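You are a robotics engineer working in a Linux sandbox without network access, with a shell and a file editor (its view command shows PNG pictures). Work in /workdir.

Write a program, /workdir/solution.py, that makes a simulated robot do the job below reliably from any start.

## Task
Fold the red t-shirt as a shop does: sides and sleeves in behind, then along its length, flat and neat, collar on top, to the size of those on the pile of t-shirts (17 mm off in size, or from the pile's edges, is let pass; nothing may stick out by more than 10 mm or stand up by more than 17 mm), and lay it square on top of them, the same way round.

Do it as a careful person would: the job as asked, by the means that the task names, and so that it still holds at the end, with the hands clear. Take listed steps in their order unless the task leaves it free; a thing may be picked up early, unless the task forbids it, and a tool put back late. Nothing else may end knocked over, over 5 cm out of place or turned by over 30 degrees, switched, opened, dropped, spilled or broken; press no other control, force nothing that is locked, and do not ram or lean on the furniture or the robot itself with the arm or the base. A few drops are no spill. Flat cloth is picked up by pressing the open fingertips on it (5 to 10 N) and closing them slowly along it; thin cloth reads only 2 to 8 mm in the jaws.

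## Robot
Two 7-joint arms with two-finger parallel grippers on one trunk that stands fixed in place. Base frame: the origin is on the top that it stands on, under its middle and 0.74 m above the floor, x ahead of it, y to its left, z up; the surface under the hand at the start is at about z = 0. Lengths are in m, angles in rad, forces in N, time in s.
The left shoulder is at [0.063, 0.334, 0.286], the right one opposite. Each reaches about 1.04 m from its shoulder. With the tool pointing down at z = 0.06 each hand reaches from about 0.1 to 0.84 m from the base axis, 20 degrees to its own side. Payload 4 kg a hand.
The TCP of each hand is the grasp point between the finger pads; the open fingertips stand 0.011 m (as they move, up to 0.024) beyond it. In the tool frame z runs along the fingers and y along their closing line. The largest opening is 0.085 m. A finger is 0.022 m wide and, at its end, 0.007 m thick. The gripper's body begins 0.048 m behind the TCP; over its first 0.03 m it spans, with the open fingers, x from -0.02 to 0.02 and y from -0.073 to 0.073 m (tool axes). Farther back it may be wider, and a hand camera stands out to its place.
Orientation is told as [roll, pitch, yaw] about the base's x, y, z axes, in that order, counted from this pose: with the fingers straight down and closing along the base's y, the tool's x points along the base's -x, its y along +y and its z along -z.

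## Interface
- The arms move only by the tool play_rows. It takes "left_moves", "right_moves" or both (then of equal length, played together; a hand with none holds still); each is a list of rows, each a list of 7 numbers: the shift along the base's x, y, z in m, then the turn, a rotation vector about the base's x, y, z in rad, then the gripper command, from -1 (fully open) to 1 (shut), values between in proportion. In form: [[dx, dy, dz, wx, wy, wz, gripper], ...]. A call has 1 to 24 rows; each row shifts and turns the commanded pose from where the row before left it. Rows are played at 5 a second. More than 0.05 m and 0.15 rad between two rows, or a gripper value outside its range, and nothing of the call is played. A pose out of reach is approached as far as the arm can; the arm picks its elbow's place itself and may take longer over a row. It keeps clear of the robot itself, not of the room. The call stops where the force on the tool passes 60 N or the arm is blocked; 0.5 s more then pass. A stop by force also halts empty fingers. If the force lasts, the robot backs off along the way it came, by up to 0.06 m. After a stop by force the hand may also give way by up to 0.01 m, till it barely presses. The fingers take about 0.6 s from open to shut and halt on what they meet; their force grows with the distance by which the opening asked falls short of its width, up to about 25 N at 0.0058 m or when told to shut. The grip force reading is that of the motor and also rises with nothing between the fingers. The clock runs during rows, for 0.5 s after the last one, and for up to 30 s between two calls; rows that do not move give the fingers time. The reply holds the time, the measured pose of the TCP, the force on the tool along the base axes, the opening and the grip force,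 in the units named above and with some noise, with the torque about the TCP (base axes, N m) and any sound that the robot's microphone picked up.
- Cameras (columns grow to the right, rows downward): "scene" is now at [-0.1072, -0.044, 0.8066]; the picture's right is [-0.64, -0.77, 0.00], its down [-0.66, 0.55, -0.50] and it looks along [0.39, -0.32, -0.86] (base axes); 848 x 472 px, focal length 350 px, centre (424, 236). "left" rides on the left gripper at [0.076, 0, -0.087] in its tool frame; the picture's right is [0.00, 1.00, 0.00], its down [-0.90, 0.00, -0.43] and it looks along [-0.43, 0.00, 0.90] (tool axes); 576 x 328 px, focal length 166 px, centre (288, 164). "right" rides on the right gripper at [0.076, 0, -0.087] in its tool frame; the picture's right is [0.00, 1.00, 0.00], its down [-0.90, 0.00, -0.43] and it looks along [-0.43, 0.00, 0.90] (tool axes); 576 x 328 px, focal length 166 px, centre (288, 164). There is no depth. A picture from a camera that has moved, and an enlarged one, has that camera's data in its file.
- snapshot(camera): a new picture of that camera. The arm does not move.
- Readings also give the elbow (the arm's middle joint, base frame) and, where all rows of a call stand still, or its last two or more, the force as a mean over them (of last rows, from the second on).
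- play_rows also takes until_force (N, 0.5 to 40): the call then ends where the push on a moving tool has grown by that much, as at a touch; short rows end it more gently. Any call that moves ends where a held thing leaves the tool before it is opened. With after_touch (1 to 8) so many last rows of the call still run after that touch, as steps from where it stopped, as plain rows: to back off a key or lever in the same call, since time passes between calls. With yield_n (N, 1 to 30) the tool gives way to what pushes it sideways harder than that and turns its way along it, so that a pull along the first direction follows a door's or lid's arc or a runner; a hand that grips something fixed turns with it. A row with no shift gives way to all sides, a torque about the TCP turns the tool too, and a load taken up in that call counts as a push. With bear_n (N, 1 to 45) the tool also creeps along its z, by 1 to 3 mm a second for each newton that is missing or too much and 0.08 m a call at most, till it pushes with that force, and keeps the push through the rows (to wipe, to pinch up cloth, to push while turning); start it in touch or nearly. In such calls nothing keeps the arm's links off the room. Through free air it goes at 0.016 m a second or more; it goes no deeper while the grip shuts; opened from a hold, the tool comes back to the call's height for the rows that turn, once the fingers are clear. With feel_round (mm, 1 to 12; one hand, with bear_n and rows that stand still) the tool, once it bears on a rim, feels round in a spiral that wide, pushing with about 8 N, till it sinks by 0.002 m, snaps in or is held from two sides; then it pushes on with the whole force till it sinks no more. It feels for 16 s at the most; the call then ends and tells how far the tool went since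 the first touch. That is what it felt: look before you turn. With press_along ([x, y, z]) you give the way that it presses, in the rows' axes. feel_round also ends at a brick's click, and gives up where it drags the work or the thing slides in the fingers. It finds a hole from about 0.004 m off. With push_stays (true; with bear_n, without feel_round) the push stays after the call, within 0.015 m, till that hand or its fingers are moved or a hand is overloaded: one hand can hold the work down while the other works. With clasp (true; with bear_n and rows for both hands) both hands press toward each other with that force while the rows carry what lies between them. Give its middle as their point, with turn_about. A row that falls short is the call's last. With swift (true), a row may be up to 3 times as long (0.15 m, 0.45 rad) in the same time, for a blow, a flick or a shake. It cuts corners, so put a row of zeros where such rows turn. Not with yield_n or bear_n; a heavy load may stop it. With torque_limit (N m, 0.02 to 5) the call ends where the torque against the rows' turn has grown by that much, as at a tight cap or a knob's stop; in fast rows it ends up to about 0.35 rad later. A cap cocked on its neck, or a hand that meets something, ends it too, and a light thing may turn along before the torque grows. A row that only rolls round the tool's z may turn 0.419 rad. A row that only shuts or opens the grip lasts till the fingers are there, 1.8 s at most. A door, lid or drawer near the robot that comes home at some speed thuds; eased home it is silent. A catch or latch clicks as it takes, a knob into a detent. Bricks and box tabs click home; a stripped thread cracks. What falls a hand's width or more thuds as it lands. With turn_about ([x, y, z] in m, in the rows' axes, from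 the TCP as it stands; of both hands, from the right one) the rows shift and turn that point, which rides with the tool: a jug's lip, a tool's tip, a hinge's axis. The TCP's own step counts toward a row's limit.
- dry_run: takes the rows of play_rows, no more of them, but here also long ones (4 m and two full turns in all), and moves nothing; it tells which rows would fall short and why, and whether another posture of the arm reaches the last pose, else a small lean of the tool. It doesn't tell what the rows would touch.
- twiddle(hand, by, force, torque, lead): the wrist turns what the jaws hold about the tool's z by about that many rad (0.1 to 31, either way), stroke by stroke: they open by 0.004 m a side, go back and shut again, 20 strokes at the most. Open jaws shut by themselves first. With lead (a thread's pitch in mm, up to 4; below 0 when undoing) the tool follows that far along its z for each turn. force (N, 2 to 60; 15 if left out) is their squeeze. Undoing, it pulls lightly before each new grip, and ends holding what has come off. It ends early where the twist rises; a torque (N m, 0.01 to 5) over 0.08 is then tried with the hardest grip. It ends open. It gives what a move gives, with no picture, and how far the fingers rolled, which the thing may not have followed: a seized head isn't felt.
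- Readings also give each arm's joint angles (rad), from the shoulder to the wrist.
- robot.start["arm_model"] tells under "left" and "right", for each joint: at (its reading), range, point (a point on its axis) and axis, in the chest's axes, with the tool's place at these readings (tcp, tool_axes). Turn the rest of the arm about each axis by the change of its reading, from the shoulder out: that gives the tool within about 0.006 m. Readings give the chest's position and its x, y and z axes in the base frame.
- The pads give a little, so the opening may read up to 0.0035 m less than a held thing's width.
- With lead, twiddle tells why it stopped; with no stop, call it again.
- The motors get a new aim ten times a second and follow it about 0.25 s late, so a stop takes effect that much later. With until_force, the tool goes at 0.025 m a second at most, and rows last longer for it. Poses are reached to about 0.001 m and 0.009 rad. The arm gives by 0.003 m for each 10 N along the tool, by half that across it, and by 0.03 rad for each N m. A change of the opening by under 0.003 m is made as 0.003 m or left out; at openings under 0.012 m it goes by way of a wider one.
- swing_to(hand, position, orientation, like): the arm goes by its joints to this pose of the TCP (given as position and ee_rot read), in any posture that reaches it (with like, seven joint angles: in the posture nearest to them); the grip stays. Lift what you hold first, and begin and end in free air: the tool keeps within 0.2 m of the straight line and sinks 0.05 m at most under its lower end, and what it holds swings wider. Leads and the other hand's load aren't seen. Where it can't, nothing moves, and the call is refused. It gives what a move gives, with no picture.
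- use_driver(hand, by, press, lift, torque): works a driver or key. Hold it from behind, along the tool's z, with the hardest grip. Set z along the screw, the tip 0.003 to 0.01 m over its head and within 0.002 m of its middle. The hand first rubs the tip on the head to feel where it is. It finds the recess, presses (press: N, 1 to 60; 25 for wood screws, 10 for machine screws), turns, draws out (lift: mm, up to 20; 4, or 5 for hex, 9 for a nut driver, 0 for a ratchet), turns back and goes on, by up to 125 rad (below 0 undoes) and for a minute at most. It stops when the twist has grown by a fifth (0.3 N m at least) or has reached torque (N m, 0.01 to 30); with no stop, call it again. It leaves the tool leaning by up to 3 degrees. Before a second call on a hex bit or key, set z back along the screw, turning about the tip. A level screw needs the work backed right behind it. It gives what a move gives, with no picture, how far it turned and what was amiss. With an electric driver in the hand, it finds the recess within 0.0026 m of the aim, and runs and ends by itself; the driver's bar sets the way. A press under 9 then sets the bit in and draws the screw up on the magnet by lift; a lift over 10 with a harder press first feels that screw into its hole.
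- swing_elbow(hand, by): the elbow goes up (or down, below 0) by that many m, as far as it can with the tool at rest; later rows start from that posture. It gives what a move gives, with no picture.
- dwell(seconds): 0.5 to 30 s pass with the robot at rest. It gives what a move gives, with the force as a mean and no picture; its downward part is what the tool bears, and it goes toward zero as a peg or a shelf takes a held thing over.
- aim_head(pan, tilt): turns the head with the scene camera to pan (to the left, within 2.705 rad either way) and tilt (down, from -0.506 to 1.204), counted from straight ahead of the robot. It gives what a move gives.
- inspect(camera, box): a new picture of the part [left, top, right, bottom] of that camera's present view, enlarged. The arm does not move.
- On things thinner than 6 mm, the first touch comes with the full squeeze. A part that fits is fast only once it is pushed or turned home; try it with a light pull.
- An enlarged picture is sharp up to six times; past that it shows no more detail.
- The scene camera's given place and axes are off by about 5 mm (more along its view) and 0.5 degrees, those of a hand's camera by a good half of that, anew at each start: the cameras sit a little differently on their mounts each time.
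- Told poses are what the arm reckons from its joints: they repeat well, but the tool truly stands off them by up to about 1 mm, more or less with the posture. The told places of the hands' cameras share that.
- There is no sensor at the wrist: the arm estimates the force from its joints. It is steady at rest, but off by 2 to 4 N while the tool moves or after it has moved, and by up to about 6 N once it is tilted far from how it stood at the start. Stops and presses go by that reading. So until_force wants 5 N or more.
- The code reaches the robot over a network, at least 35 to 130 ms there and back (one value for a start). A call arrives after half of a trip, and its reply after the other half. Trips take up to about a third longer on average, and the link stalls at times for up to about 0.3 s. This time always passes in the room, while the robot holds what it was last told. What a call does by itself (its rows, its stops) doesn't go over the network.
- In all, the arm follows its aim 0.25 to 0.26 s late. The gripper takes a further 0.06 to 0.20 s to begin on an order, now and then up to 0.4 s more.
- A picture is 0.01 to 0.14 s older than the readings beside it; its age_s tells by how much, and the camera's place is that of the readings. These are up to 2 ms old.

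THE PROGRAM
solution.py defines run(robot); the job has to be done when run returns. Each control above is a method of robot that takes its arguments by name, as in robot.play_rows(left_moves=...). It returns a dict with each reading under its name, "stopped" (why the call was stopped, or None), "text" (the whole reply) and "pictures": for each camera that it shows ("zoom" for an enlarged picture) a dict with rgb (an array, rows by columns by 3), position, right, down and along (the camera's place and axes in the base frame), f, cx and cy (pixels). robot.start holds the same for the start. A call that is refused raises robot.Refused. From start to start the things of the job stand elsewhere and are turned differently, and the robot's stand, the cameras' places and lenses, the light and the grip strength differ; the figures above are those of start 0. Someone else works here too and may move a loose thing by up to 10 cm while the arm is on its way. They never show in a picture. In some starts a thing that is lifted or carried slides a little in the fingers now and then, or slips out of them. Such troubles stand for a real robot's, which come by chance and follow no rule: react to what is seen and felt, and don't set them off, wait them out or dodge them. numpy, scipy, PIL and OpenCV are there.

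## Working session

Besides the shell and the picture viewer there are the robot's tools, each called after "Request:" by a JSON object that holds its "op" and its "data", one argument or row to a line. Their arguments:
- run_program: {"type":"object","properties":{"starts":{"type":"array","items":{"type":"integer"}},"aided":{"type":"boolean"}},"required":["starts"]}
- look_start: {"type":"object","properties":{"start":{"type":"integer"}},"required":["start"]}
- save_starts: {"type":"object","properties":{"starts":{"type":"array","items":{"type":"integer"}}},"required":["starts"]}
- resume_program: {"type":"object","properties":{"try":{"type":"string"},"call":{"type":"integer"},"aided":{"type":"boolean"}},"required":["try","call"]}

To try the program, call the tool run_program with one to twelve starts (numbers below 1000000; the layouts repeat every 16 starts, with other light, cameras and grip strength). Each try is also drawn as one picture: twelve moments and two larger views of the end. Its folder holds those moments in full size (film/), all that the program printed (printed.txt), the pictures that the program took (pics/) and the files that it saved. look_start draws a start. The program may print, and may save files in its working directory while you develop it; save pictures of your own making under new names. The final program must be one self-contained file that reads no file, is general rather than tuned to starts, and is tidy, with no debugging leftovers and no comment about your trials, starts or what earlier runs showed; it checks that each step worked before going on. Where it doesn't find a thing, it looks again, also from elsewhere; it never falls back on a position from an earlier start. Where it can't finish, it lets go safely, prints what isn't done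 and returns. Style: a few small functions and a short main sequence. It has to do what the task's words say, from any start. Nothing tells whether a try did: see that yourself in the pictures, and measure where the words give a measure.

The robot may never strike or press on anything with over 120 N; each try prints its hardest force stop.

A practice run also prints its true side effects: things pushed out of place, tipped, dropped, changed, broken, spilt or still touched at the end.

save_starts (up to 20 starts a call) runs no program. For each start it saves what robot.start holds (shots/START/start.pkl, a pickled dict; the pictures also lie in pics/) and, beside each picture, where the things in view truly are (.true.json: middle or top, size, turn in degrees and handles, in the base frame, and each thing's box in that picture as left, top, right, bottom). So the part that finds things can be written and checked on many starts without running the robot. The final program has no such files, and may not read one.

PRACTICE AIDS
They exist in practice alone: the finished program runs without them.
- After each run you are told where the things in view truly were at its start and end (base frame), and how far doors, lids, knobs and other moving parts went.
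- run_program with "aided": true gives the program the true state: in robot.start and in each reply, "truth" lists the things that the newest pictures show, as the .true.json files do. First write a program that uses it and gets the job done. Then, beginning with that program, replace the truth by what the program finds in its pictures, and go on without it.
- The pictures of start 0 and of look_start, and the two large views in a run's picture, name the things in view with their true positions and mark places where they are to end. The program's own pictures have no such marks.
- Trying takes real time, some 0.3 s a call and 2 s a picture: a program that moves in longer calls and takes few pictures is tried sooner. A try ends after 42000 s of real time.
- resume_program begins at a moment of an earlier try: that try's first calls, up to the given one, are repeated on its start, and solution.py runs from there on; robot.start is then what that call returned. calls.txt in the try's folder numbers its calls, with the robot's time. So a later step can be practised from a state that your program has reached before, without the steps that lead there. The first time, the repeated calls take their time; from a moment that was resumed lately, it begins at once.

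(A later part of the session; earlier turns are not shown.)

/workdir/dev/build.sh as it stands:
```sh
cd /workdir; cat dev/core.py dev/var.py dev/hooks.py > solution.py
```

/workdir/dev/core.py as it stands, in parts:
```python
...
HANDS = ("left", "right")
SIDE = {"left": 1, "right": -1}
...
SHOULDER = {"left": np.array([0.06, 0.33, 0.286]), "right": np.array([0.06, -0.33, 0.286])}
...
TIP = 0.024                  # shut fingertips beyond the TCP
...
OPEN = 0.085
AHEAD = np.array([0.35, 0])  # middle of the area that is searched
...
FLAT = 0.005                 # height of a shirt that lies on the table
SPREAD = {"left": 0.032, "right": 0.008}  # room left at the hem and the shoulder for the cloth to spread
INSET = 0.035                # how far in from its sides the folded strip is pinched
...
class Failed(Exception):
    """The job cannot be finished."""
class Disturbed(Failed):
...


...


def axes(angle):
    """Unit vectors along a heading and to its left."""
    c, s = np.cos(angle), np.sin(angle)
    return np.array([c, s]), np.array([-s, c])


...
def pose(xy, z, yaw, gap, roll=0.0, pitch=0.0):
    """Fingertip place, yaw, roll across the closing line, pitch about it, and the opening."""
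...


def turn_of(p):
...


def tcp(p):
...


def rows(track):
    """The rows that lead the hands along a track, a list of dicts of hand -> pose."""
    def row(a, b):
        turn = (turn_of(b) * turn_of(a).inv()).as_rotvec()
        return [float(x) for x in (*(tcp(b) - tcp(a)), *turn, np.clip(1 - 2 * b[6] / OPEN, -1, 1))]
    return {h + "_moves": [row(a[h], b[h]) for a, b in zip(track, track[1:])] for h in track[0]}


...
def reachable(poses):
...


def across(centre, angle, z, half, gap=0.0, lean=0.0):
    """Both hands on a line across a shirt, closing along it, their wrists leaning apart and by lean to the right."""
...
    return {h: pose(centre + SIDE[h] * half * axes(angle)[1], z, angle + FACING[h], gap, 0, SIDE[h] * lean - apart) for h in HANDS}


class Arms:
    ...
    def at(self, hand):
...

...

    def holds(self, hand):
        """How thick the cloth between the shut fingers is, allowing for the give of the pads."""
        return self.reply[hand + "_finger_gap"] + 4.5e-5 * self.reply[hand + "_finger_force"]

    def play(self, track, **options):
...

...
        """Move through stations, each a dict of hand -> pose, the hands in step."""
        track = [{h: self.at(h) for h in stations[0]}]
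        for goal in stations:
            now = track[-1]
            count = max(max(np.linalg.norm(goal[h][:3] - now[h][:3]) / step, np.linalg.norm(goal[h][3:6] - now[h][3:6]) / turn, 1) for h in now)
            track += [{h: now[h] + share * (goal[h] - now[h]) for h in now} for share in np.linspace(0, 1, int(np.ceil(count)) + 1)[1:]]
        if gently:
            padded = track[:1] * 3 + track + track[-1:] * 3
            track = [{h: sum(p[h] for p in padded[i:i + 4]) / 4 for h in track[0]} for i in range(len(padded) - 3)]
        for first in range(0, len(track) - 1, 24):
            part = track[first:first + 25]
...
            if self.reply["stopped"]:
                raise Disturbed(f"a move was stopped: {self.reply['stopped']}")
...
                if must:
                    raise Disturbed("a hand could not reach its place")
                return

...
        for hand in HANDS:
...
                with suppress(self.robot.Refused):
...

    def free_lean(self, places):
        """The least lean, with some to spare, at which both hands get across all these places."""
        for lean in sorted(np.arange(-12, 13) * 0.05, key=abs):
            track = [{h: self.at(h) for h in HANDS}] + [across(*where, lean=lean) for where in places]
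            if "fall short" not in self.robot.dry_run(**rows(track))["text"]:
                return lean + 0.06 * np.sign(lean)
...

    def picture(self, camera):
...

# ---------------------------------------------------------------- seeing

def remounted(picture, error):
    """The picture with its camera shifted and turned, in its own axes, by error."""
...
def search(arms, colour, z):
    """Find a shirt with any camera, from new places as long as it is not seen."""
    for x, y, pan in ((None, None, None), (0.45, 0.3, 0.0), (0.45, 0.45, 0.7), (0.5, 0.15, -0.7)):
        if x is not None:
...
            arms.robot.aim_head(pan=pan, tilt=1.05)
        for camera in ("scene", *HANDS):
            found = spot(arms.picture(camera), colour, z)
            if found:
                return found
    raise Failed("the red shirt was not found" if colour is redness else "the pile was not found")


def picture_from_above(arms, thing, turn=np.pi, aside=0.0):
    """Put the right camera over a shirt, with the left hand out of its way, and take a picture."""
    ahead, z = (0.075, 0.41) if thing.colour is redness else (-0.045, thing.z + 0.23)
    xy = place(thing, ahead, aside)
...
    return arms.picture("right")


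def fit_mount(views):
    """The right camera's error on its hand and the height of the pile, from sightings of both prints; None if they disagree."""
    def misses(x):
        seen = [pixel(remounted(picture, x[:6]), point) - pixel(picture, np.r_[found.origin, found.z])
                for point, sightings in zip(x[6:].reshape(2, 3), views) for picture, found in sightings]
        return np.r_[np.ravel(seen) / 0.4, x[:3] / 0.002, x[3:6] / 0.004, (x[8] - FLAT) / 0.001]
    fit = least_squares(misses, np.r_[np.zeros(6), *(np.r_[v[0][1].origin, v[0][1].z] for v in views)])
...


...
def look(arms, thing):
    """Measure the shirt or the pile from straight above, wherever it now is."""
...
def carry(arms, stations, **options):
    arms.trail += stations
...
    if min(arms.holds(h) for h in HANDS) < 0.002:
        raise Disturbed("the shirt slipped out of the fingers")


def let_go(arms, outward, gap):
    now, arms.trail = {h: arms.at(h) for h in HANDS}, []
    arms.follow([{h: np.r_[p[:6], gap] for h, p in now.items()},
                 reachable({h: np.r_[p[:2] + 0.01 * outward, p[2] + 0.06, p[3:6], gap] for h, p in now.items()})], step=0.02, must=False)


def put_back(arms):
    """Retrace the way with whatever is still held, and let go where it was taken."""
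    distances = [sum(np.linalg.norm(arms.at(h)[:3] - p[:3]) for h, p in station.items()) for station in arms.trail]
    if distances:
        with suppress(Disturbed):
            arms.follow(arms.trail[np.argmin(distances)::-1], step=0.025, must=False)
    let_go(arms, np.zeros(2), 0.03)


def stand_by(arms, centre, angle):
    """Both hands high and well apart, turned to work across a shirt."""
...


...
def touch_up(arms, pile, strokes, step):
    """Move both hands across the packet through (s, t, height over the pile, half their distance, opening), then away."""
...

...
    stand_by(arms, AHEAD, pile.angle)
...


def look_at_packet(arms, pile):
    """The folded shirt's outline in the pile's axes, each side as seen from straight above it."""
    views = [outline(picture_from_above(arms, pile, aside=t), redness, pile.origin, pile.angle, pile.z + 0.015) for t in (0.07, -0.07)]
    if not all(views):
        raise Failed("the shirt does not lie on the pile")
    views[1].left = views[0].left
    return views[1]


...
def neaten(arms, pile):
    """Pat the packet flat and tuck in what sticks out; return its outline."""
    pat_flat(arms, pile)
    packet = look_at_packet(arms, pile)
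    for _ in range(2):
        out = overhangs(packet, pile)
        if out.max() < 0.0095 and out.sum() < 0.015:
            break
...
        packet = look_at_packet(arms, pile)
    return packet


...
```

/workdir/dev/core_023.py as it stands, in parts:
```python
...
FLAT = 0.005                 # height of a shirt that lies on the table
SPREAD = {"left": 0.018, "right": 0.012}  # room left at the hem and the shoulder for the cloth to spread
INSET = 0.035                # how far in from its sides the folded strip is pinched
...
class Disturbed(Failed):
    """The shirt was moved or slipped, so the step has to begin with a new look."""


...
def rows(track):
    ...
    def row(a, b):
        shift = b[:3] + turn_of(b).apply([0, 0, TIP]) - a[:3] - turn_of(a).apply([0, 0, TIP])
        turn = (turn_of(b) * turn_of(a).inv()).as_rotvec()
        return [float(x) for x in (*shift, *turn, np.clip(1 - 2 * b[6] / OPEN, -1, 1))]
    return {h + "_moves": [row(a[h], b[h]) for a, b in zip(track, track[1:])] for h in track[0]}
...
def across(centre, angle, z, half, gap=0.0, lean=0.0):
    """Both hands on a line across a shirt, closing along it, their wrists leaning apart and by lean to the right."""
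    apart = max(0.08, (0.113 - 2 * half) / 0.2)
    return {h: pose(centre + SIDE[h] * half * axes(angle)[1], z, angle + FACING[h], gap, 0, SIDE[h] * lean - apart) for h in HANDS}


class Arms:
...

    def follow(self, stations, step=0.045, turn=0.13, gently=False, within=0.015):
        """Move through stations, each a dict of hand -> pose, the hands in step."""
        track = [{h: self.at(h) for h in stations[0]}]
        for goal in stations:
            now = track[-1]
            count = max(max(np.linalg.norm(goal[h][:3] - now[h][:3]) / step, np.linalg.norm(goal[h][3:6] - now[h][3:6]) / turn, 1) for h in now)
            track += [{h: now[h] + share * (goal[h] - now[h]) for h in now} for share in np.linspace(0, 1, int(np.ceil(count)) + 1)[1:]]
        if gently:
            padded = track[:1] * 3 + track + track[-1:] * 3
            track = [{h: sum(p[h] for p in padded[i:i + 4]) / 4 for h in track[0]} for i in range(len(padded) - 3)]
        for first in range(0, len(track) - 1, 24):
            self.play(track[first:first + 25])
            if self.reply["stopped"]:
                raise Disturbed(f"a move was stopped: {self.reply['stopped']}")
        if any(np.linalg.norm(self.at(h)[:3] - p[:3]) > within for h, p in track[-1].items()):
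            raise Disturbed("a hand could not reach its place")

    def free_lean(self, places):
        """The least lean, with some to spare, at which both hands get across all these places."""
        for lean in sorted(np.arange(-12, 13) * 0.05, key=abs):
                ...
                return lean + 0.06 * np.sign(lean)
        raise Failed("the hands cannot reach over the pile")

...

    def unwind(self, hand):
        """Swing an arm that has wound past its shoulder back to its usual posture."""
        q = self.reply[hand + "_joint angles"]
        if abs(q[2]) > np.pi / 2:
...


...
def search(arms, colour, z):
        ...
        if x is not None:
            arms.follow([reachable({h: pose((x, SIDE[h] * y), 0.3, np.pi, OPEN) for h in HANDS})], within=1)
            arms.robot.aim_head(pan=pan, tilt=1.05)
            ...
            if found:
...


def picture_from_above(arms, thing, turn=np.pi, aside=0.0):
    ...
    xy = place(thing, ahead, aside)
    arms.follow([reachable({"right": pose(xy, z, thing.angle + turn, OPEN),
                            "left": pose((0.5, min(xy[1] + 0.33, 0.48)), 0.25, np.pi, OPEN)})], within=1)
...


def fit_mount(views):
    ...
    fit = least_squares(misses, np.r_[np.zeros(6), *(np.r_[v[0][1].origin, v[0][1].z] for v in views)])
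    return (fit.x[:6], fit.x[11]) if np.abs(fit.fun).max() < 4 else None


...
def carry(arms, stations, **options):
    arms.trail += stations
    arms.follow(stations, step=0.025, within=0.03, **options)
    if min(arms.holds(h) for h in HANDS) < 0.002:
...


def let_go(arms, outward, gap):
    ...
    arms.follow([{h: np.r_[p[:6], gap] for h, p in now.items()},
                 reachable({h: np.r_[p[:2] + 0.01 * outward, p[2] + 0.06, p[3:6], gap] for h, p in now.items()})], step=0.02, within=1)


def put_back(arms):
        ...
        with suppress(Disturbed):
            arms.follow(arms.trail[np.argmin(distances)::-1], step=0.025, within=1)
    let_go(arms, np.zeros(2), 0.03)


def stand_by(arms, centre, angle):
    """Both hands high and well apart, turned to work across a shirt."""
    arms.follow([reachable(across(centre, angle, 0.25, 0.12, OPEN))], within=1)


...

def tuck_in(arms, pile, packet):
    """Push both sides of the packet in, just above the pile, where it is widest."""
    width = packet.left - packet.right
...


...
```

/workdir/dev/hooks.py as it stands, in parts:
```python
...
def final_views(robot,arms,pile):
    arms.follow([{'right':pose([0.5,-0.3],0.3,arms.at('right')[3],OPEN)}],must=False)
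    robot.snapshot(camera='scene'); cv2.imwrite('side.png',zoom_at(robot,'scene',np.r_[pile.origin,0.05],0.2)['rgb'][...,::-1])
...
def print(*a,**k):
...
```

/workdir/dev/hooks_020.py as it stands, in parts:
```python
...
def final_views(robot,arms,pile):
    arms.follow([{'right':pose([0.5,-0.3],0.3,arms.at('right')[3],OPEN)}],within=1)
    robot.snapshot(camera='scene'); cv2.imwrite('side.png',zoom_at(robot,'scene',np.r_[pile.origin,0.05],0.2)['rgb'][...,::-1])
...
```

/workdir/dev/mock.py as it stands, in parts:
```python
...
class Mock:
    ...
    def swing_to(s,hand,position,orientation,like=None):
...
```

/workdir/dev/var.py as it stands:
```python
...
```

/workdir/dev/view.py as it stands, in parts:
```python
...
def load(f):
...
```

```bash
cd /workdir && python - <<'E'
import pickle,glob,numpy as np
n=0
for f in sorted(glob.glob('/workdir/shots/*/start.pkl'),key=lambda f:int(f.split('/')[-2])):
    s=pickle.load(open(f,'rb')); l,r=np.array(s['left_joint angles']),np.array(s['right_joint angles']); n+=1
    if l[6]<1.8 or r[6]>-1.8 or abs(l[2])>1 or abs(r[2])>1.1: print(f.split('/')[-2],np.round(s['right_position'],2),np.round(l,1),np.round(r,1))
print(n, s['arm_model']['left']['range'])
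E
cp dev/core.py dev/core_023.py; python - <<'E'
s=open('/workdir/dev/core.py').read()
def rep(a,b):
    global s
    assert s.count(a)==1,(s.count(a),a)
    s=s.replace(a,b)
def cut(a,b,new):
    global s
    i=s.index(a); j=s.index(b,i) if b else len(s)
    s=s[:i]+new+s[j:]
rep('SPREAD = {"left": 0.018, "right": 0.012}','SPREAD = {"left": 0.032, "right": 0.008}')
rep('apart = max(0.08, (0.113 - 2 * half) / 0.2)','apart = np.interp(half, [0.036, 0.0485, 0.07, 0.085], [0.205, 0.08, 0.08, -0.03])')
rep('def follow(self, stations, step=0.045, turn=0.13, gently=False, within=0.015):','def follow(self, stations, step=0.045, turn=0.13, gently=False, must=True):')
cut('''            self.play(track[first:first + 25])''','    def free_lean','''            part = track[first:first + 25]
            self.play(part)
            if self.reply["stopped"]:
                raise Disturbed(f"a move was stopped: {self.reply['stopped']}")
            if not all(self.is_at(h, p) for h, p in part[-1].items()):
                if must:
                    raise Disturbed("a hand could not reach its place")
                return

    def reach(self, goals, unwind=False):
        """Go through free air as near to these poses as may be; an arm that gets stuck swings there in its usual posture."""
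        goals = reachable(goals)
        self.follow([goals], must=False)
        for hand in HANDS:
            p, q = goals[hand], self.reply[hand + "_joint angles"]
            heading = np.arctan2(*(p[:2] - SHOULDER[hand][:2])[::-1])
            usual = [float(x) for x in (-SIDE[hand] * heading, 0.4, 0, 1.5, 0, 1.3, SIDE[hand] * (np.pi - p[3] + heading))]
            if not self.is_at(hand, p) or abs(q[6] - usual[6]) > 2 or unwind and abs(q[2]) > np.pi / 2:
                with suppress(self.robot.Refused):
                    self.reply = self.robot.swing_to(hand=hand, position=tcp(p).tolist(), orientation=turn_of(p).as_euler("xyz").tolist(), like=usual)
                    self.yaw[hand] = p[3]

''')
rep('''    def holds(self''','''    def is_at(self, hand, p):
        miss = self.at(hand) - p
        return np.linalg.norm(miss[:3]) < 0.015 and np.linalg.norm(miss[3:6]) < 0.1

    def holds(self''')
cut('\n    def unwind(self','\n\n# ---------------------------------------------------------------- seeing','')
rep('''def rows(track):''','''def tcp(p):
    return p[:3] + turn_of(p).apply([0, 0, TIP])


def rows(track):''')
rep('''        shift = b[:3] + turn_of(b).apply([0, 0, TIP]) - a[:3] - turn_of(a).apply([0, 0, TIP])
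''','')
rep('(*shift, *turn,','(*(tcp(b) - tcp(a)), *turn,')
rep('arms.follow([reachable({h: pose((x, SIDE[h] * y), 0.3, np.pi, OPEN) for h in HANDS})], within=1)','arms.reach({h: pose((x, SIDE[h] * y), 0.3, np.pi, OPEN) for h in HANDS})')
cut('    arms.follow([reachable({"right": pose(xy, z','    return arms.picture("right")','''    arms.reach({"right": pose(xy, z, thing.angle + turn, OPEN), "left": pose((0.5, min(xy[1] + 0.33, 0.48)), 0.25, np.pi, OPEN)}, unwind=True)
''')
rep('''    return (fit.x[:6], fit.x[11]) if np.abs(fit.fun).max() < 4 else None''','''    baseline = np.ptp([picture["position"] for picture, _ in views[1]], axis=0).max()
    return (fit.x[:6], fit.x[11]) if np.abs(fit.fun).max() < 4 and baseline > 0.1 else None''')
rep('arms.follow(stations, step=0.025, within=0.03, **options)','arms.follow(stations, step=0.025, **options)')
rep('for h, p in now.items()})], step=0.02, within=1)','for h, p in now.items()})], step=0.02, must=False)')
rep('step=0.025, within=1)','step=0.025, must=False)')
rep('arms.follow([reachable(across(centre, angle, 0.25, 0.12, OPEN))], within=1)','arms.reach(across(centre, angle, 0.25, 0.12, OPEN))')
cut('def tuck_in','def look_at_packet','''def tuck_in(arms, pile, edge):
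    """Push both sides of the packet in, just above the pile, where this edge stands out most."""
    s = np.clip(pile.ticks[edge > np.nanmax(edge) - 0.003].mean(), -0.065, 0.06)
    push = [(0.001, 0.018), (0.007, 0.008), (0.007, -0.015), (0.007, -0.015), (0.007, 0.025)]
    way = [(0.1, 0.045, 0.015), (0.001, 0.04, 0.015), *((up, out, gap) for gap in (0.015, 0.055) for up, out in push), (0.08, 0.03, 0.055)]
    stand_by(arms, AHEAD, pile.angle)
    touch_up(arms, pile, [(s, 0, up, pile.width / 2 + 0.011 + out, gap) for up, out, gap in way], 0.01)


''')
rep('''        tuck_in(arms, pile, packet)
''','''        with suppress(OutOfReach):
            tuck_in(arms, pile, (packet.left, -packet.right)[out.argmax()])
''')
rep('raise Failed("the hands cannot reach over the pile")','raise OutOfReach("the hands cannot reach over the pile")')
rep('''def axes(angle):''','''class OutOfReach(Disturbed):
    """A trial without moving shows that the hands would not get there."""


def axes(angle):''')
rep('"""The shirt was moved or slipped, so the step has to begin with a new look."""','"""A step went wrong and has to begin with a new look."""')
assert 'within' not in s
open('/workdir/dev/core.py','w').write(s)
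h=open('/workdir/dev/hooks.py').read().replace(",within=1",",must=False")
open('/workdir/dev/hooks.py','w').write(h)
open('/workdir/dev/var.py','w').write('def VAR(k): return {}\n')
E
bash dev/build.sh; python dev/mock.py 5 8; sed -n '/def reach(/,/^# ---.*seeing/p' dev/core.py | tail -22
```

```text
8 [ 0.44 -0.4   0.24] [ 0.3  0.5 -0.4  1.4  0.2  1.3  2.4] [ 0.6  0.4  1.1  1.8 -0.4  1.2 -2.5]
152 [ 0.43 -0.44  0.34] [ 0.5  0.4 -0.4  1.6  0.2  1.2  2.2] [ 0.7  0.4  1.4  1.6 -0.4  1.5 -2.4]
200 [ 0.51 -0.43  0.33] [ 0.5  0.7 -0.3  0.9  0.2  1.5  2.4] [ 0.4  0.5  1.1  1.4 -0.4  1.5 -2.5]
56 [[-3.05433, 3.05433], [-2.19911, 2.19911], [-3.05433, 3.05433], [0.03491, 2.53073], [-3.05433, 3.05433], [-2.04204, 2.04204], [-3.05433, 3.05433]]
Not done: the shirt is folded on the pile, but a side sticks out
5 done t=163
Not done: the shirt is folded on the pile, but a side sticks out
8 done t=167
            p, q = goals[hand], self.reply[hand + "_joint angles"]
            heading = np.arctan2(*(p[:2] - SHOULDER[hand][:2])[::-1])
            usual = [float(x) for x in (-SIDE[hand] * heading, 0.4, 0, 1.5, 0, 1.3, SIDE[hand] * (np.pi - p[3] + heading))]
            if not self.is_at(hand, p) or abs(q[6] - usual[6]) > 2 or unwind and abs(q[2]) > np.pi / 2:
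                with suppress(self.robot.Refused):
                    self.reply = self.robot.swing_to(hand=hand, position=tcp(p).tolist(), orientation=turn_of(p).as_euler("xyz").tolist(), like=usual)
                    self.yaw[hand] = p[3]

    def free_lean(self, places):
        """The least lean, with some to spare, at which both hands get across all these places."""
        for lean in sorted(np.arange(-12, 13) * 0.05, key=abs):
            track = [{h: self.at(h) for h in HANDS}] + [across(*where, lean=lean) for where in places]
            if "fall short" not in self.robot.dry_run(**rows(track))["text"]:
                return lean + 0.06 * np.sign(lean)
        raise OutOfReach("the hands cannot reach over the pile")

    def picture(self, camera):
        picture = self.robot.snapshot(camera=camera)["pictures"][camera]
        return remounted(picture, self.mount) if camera == "right" else picture


# ---------------------------------------------------------------- seeing
```

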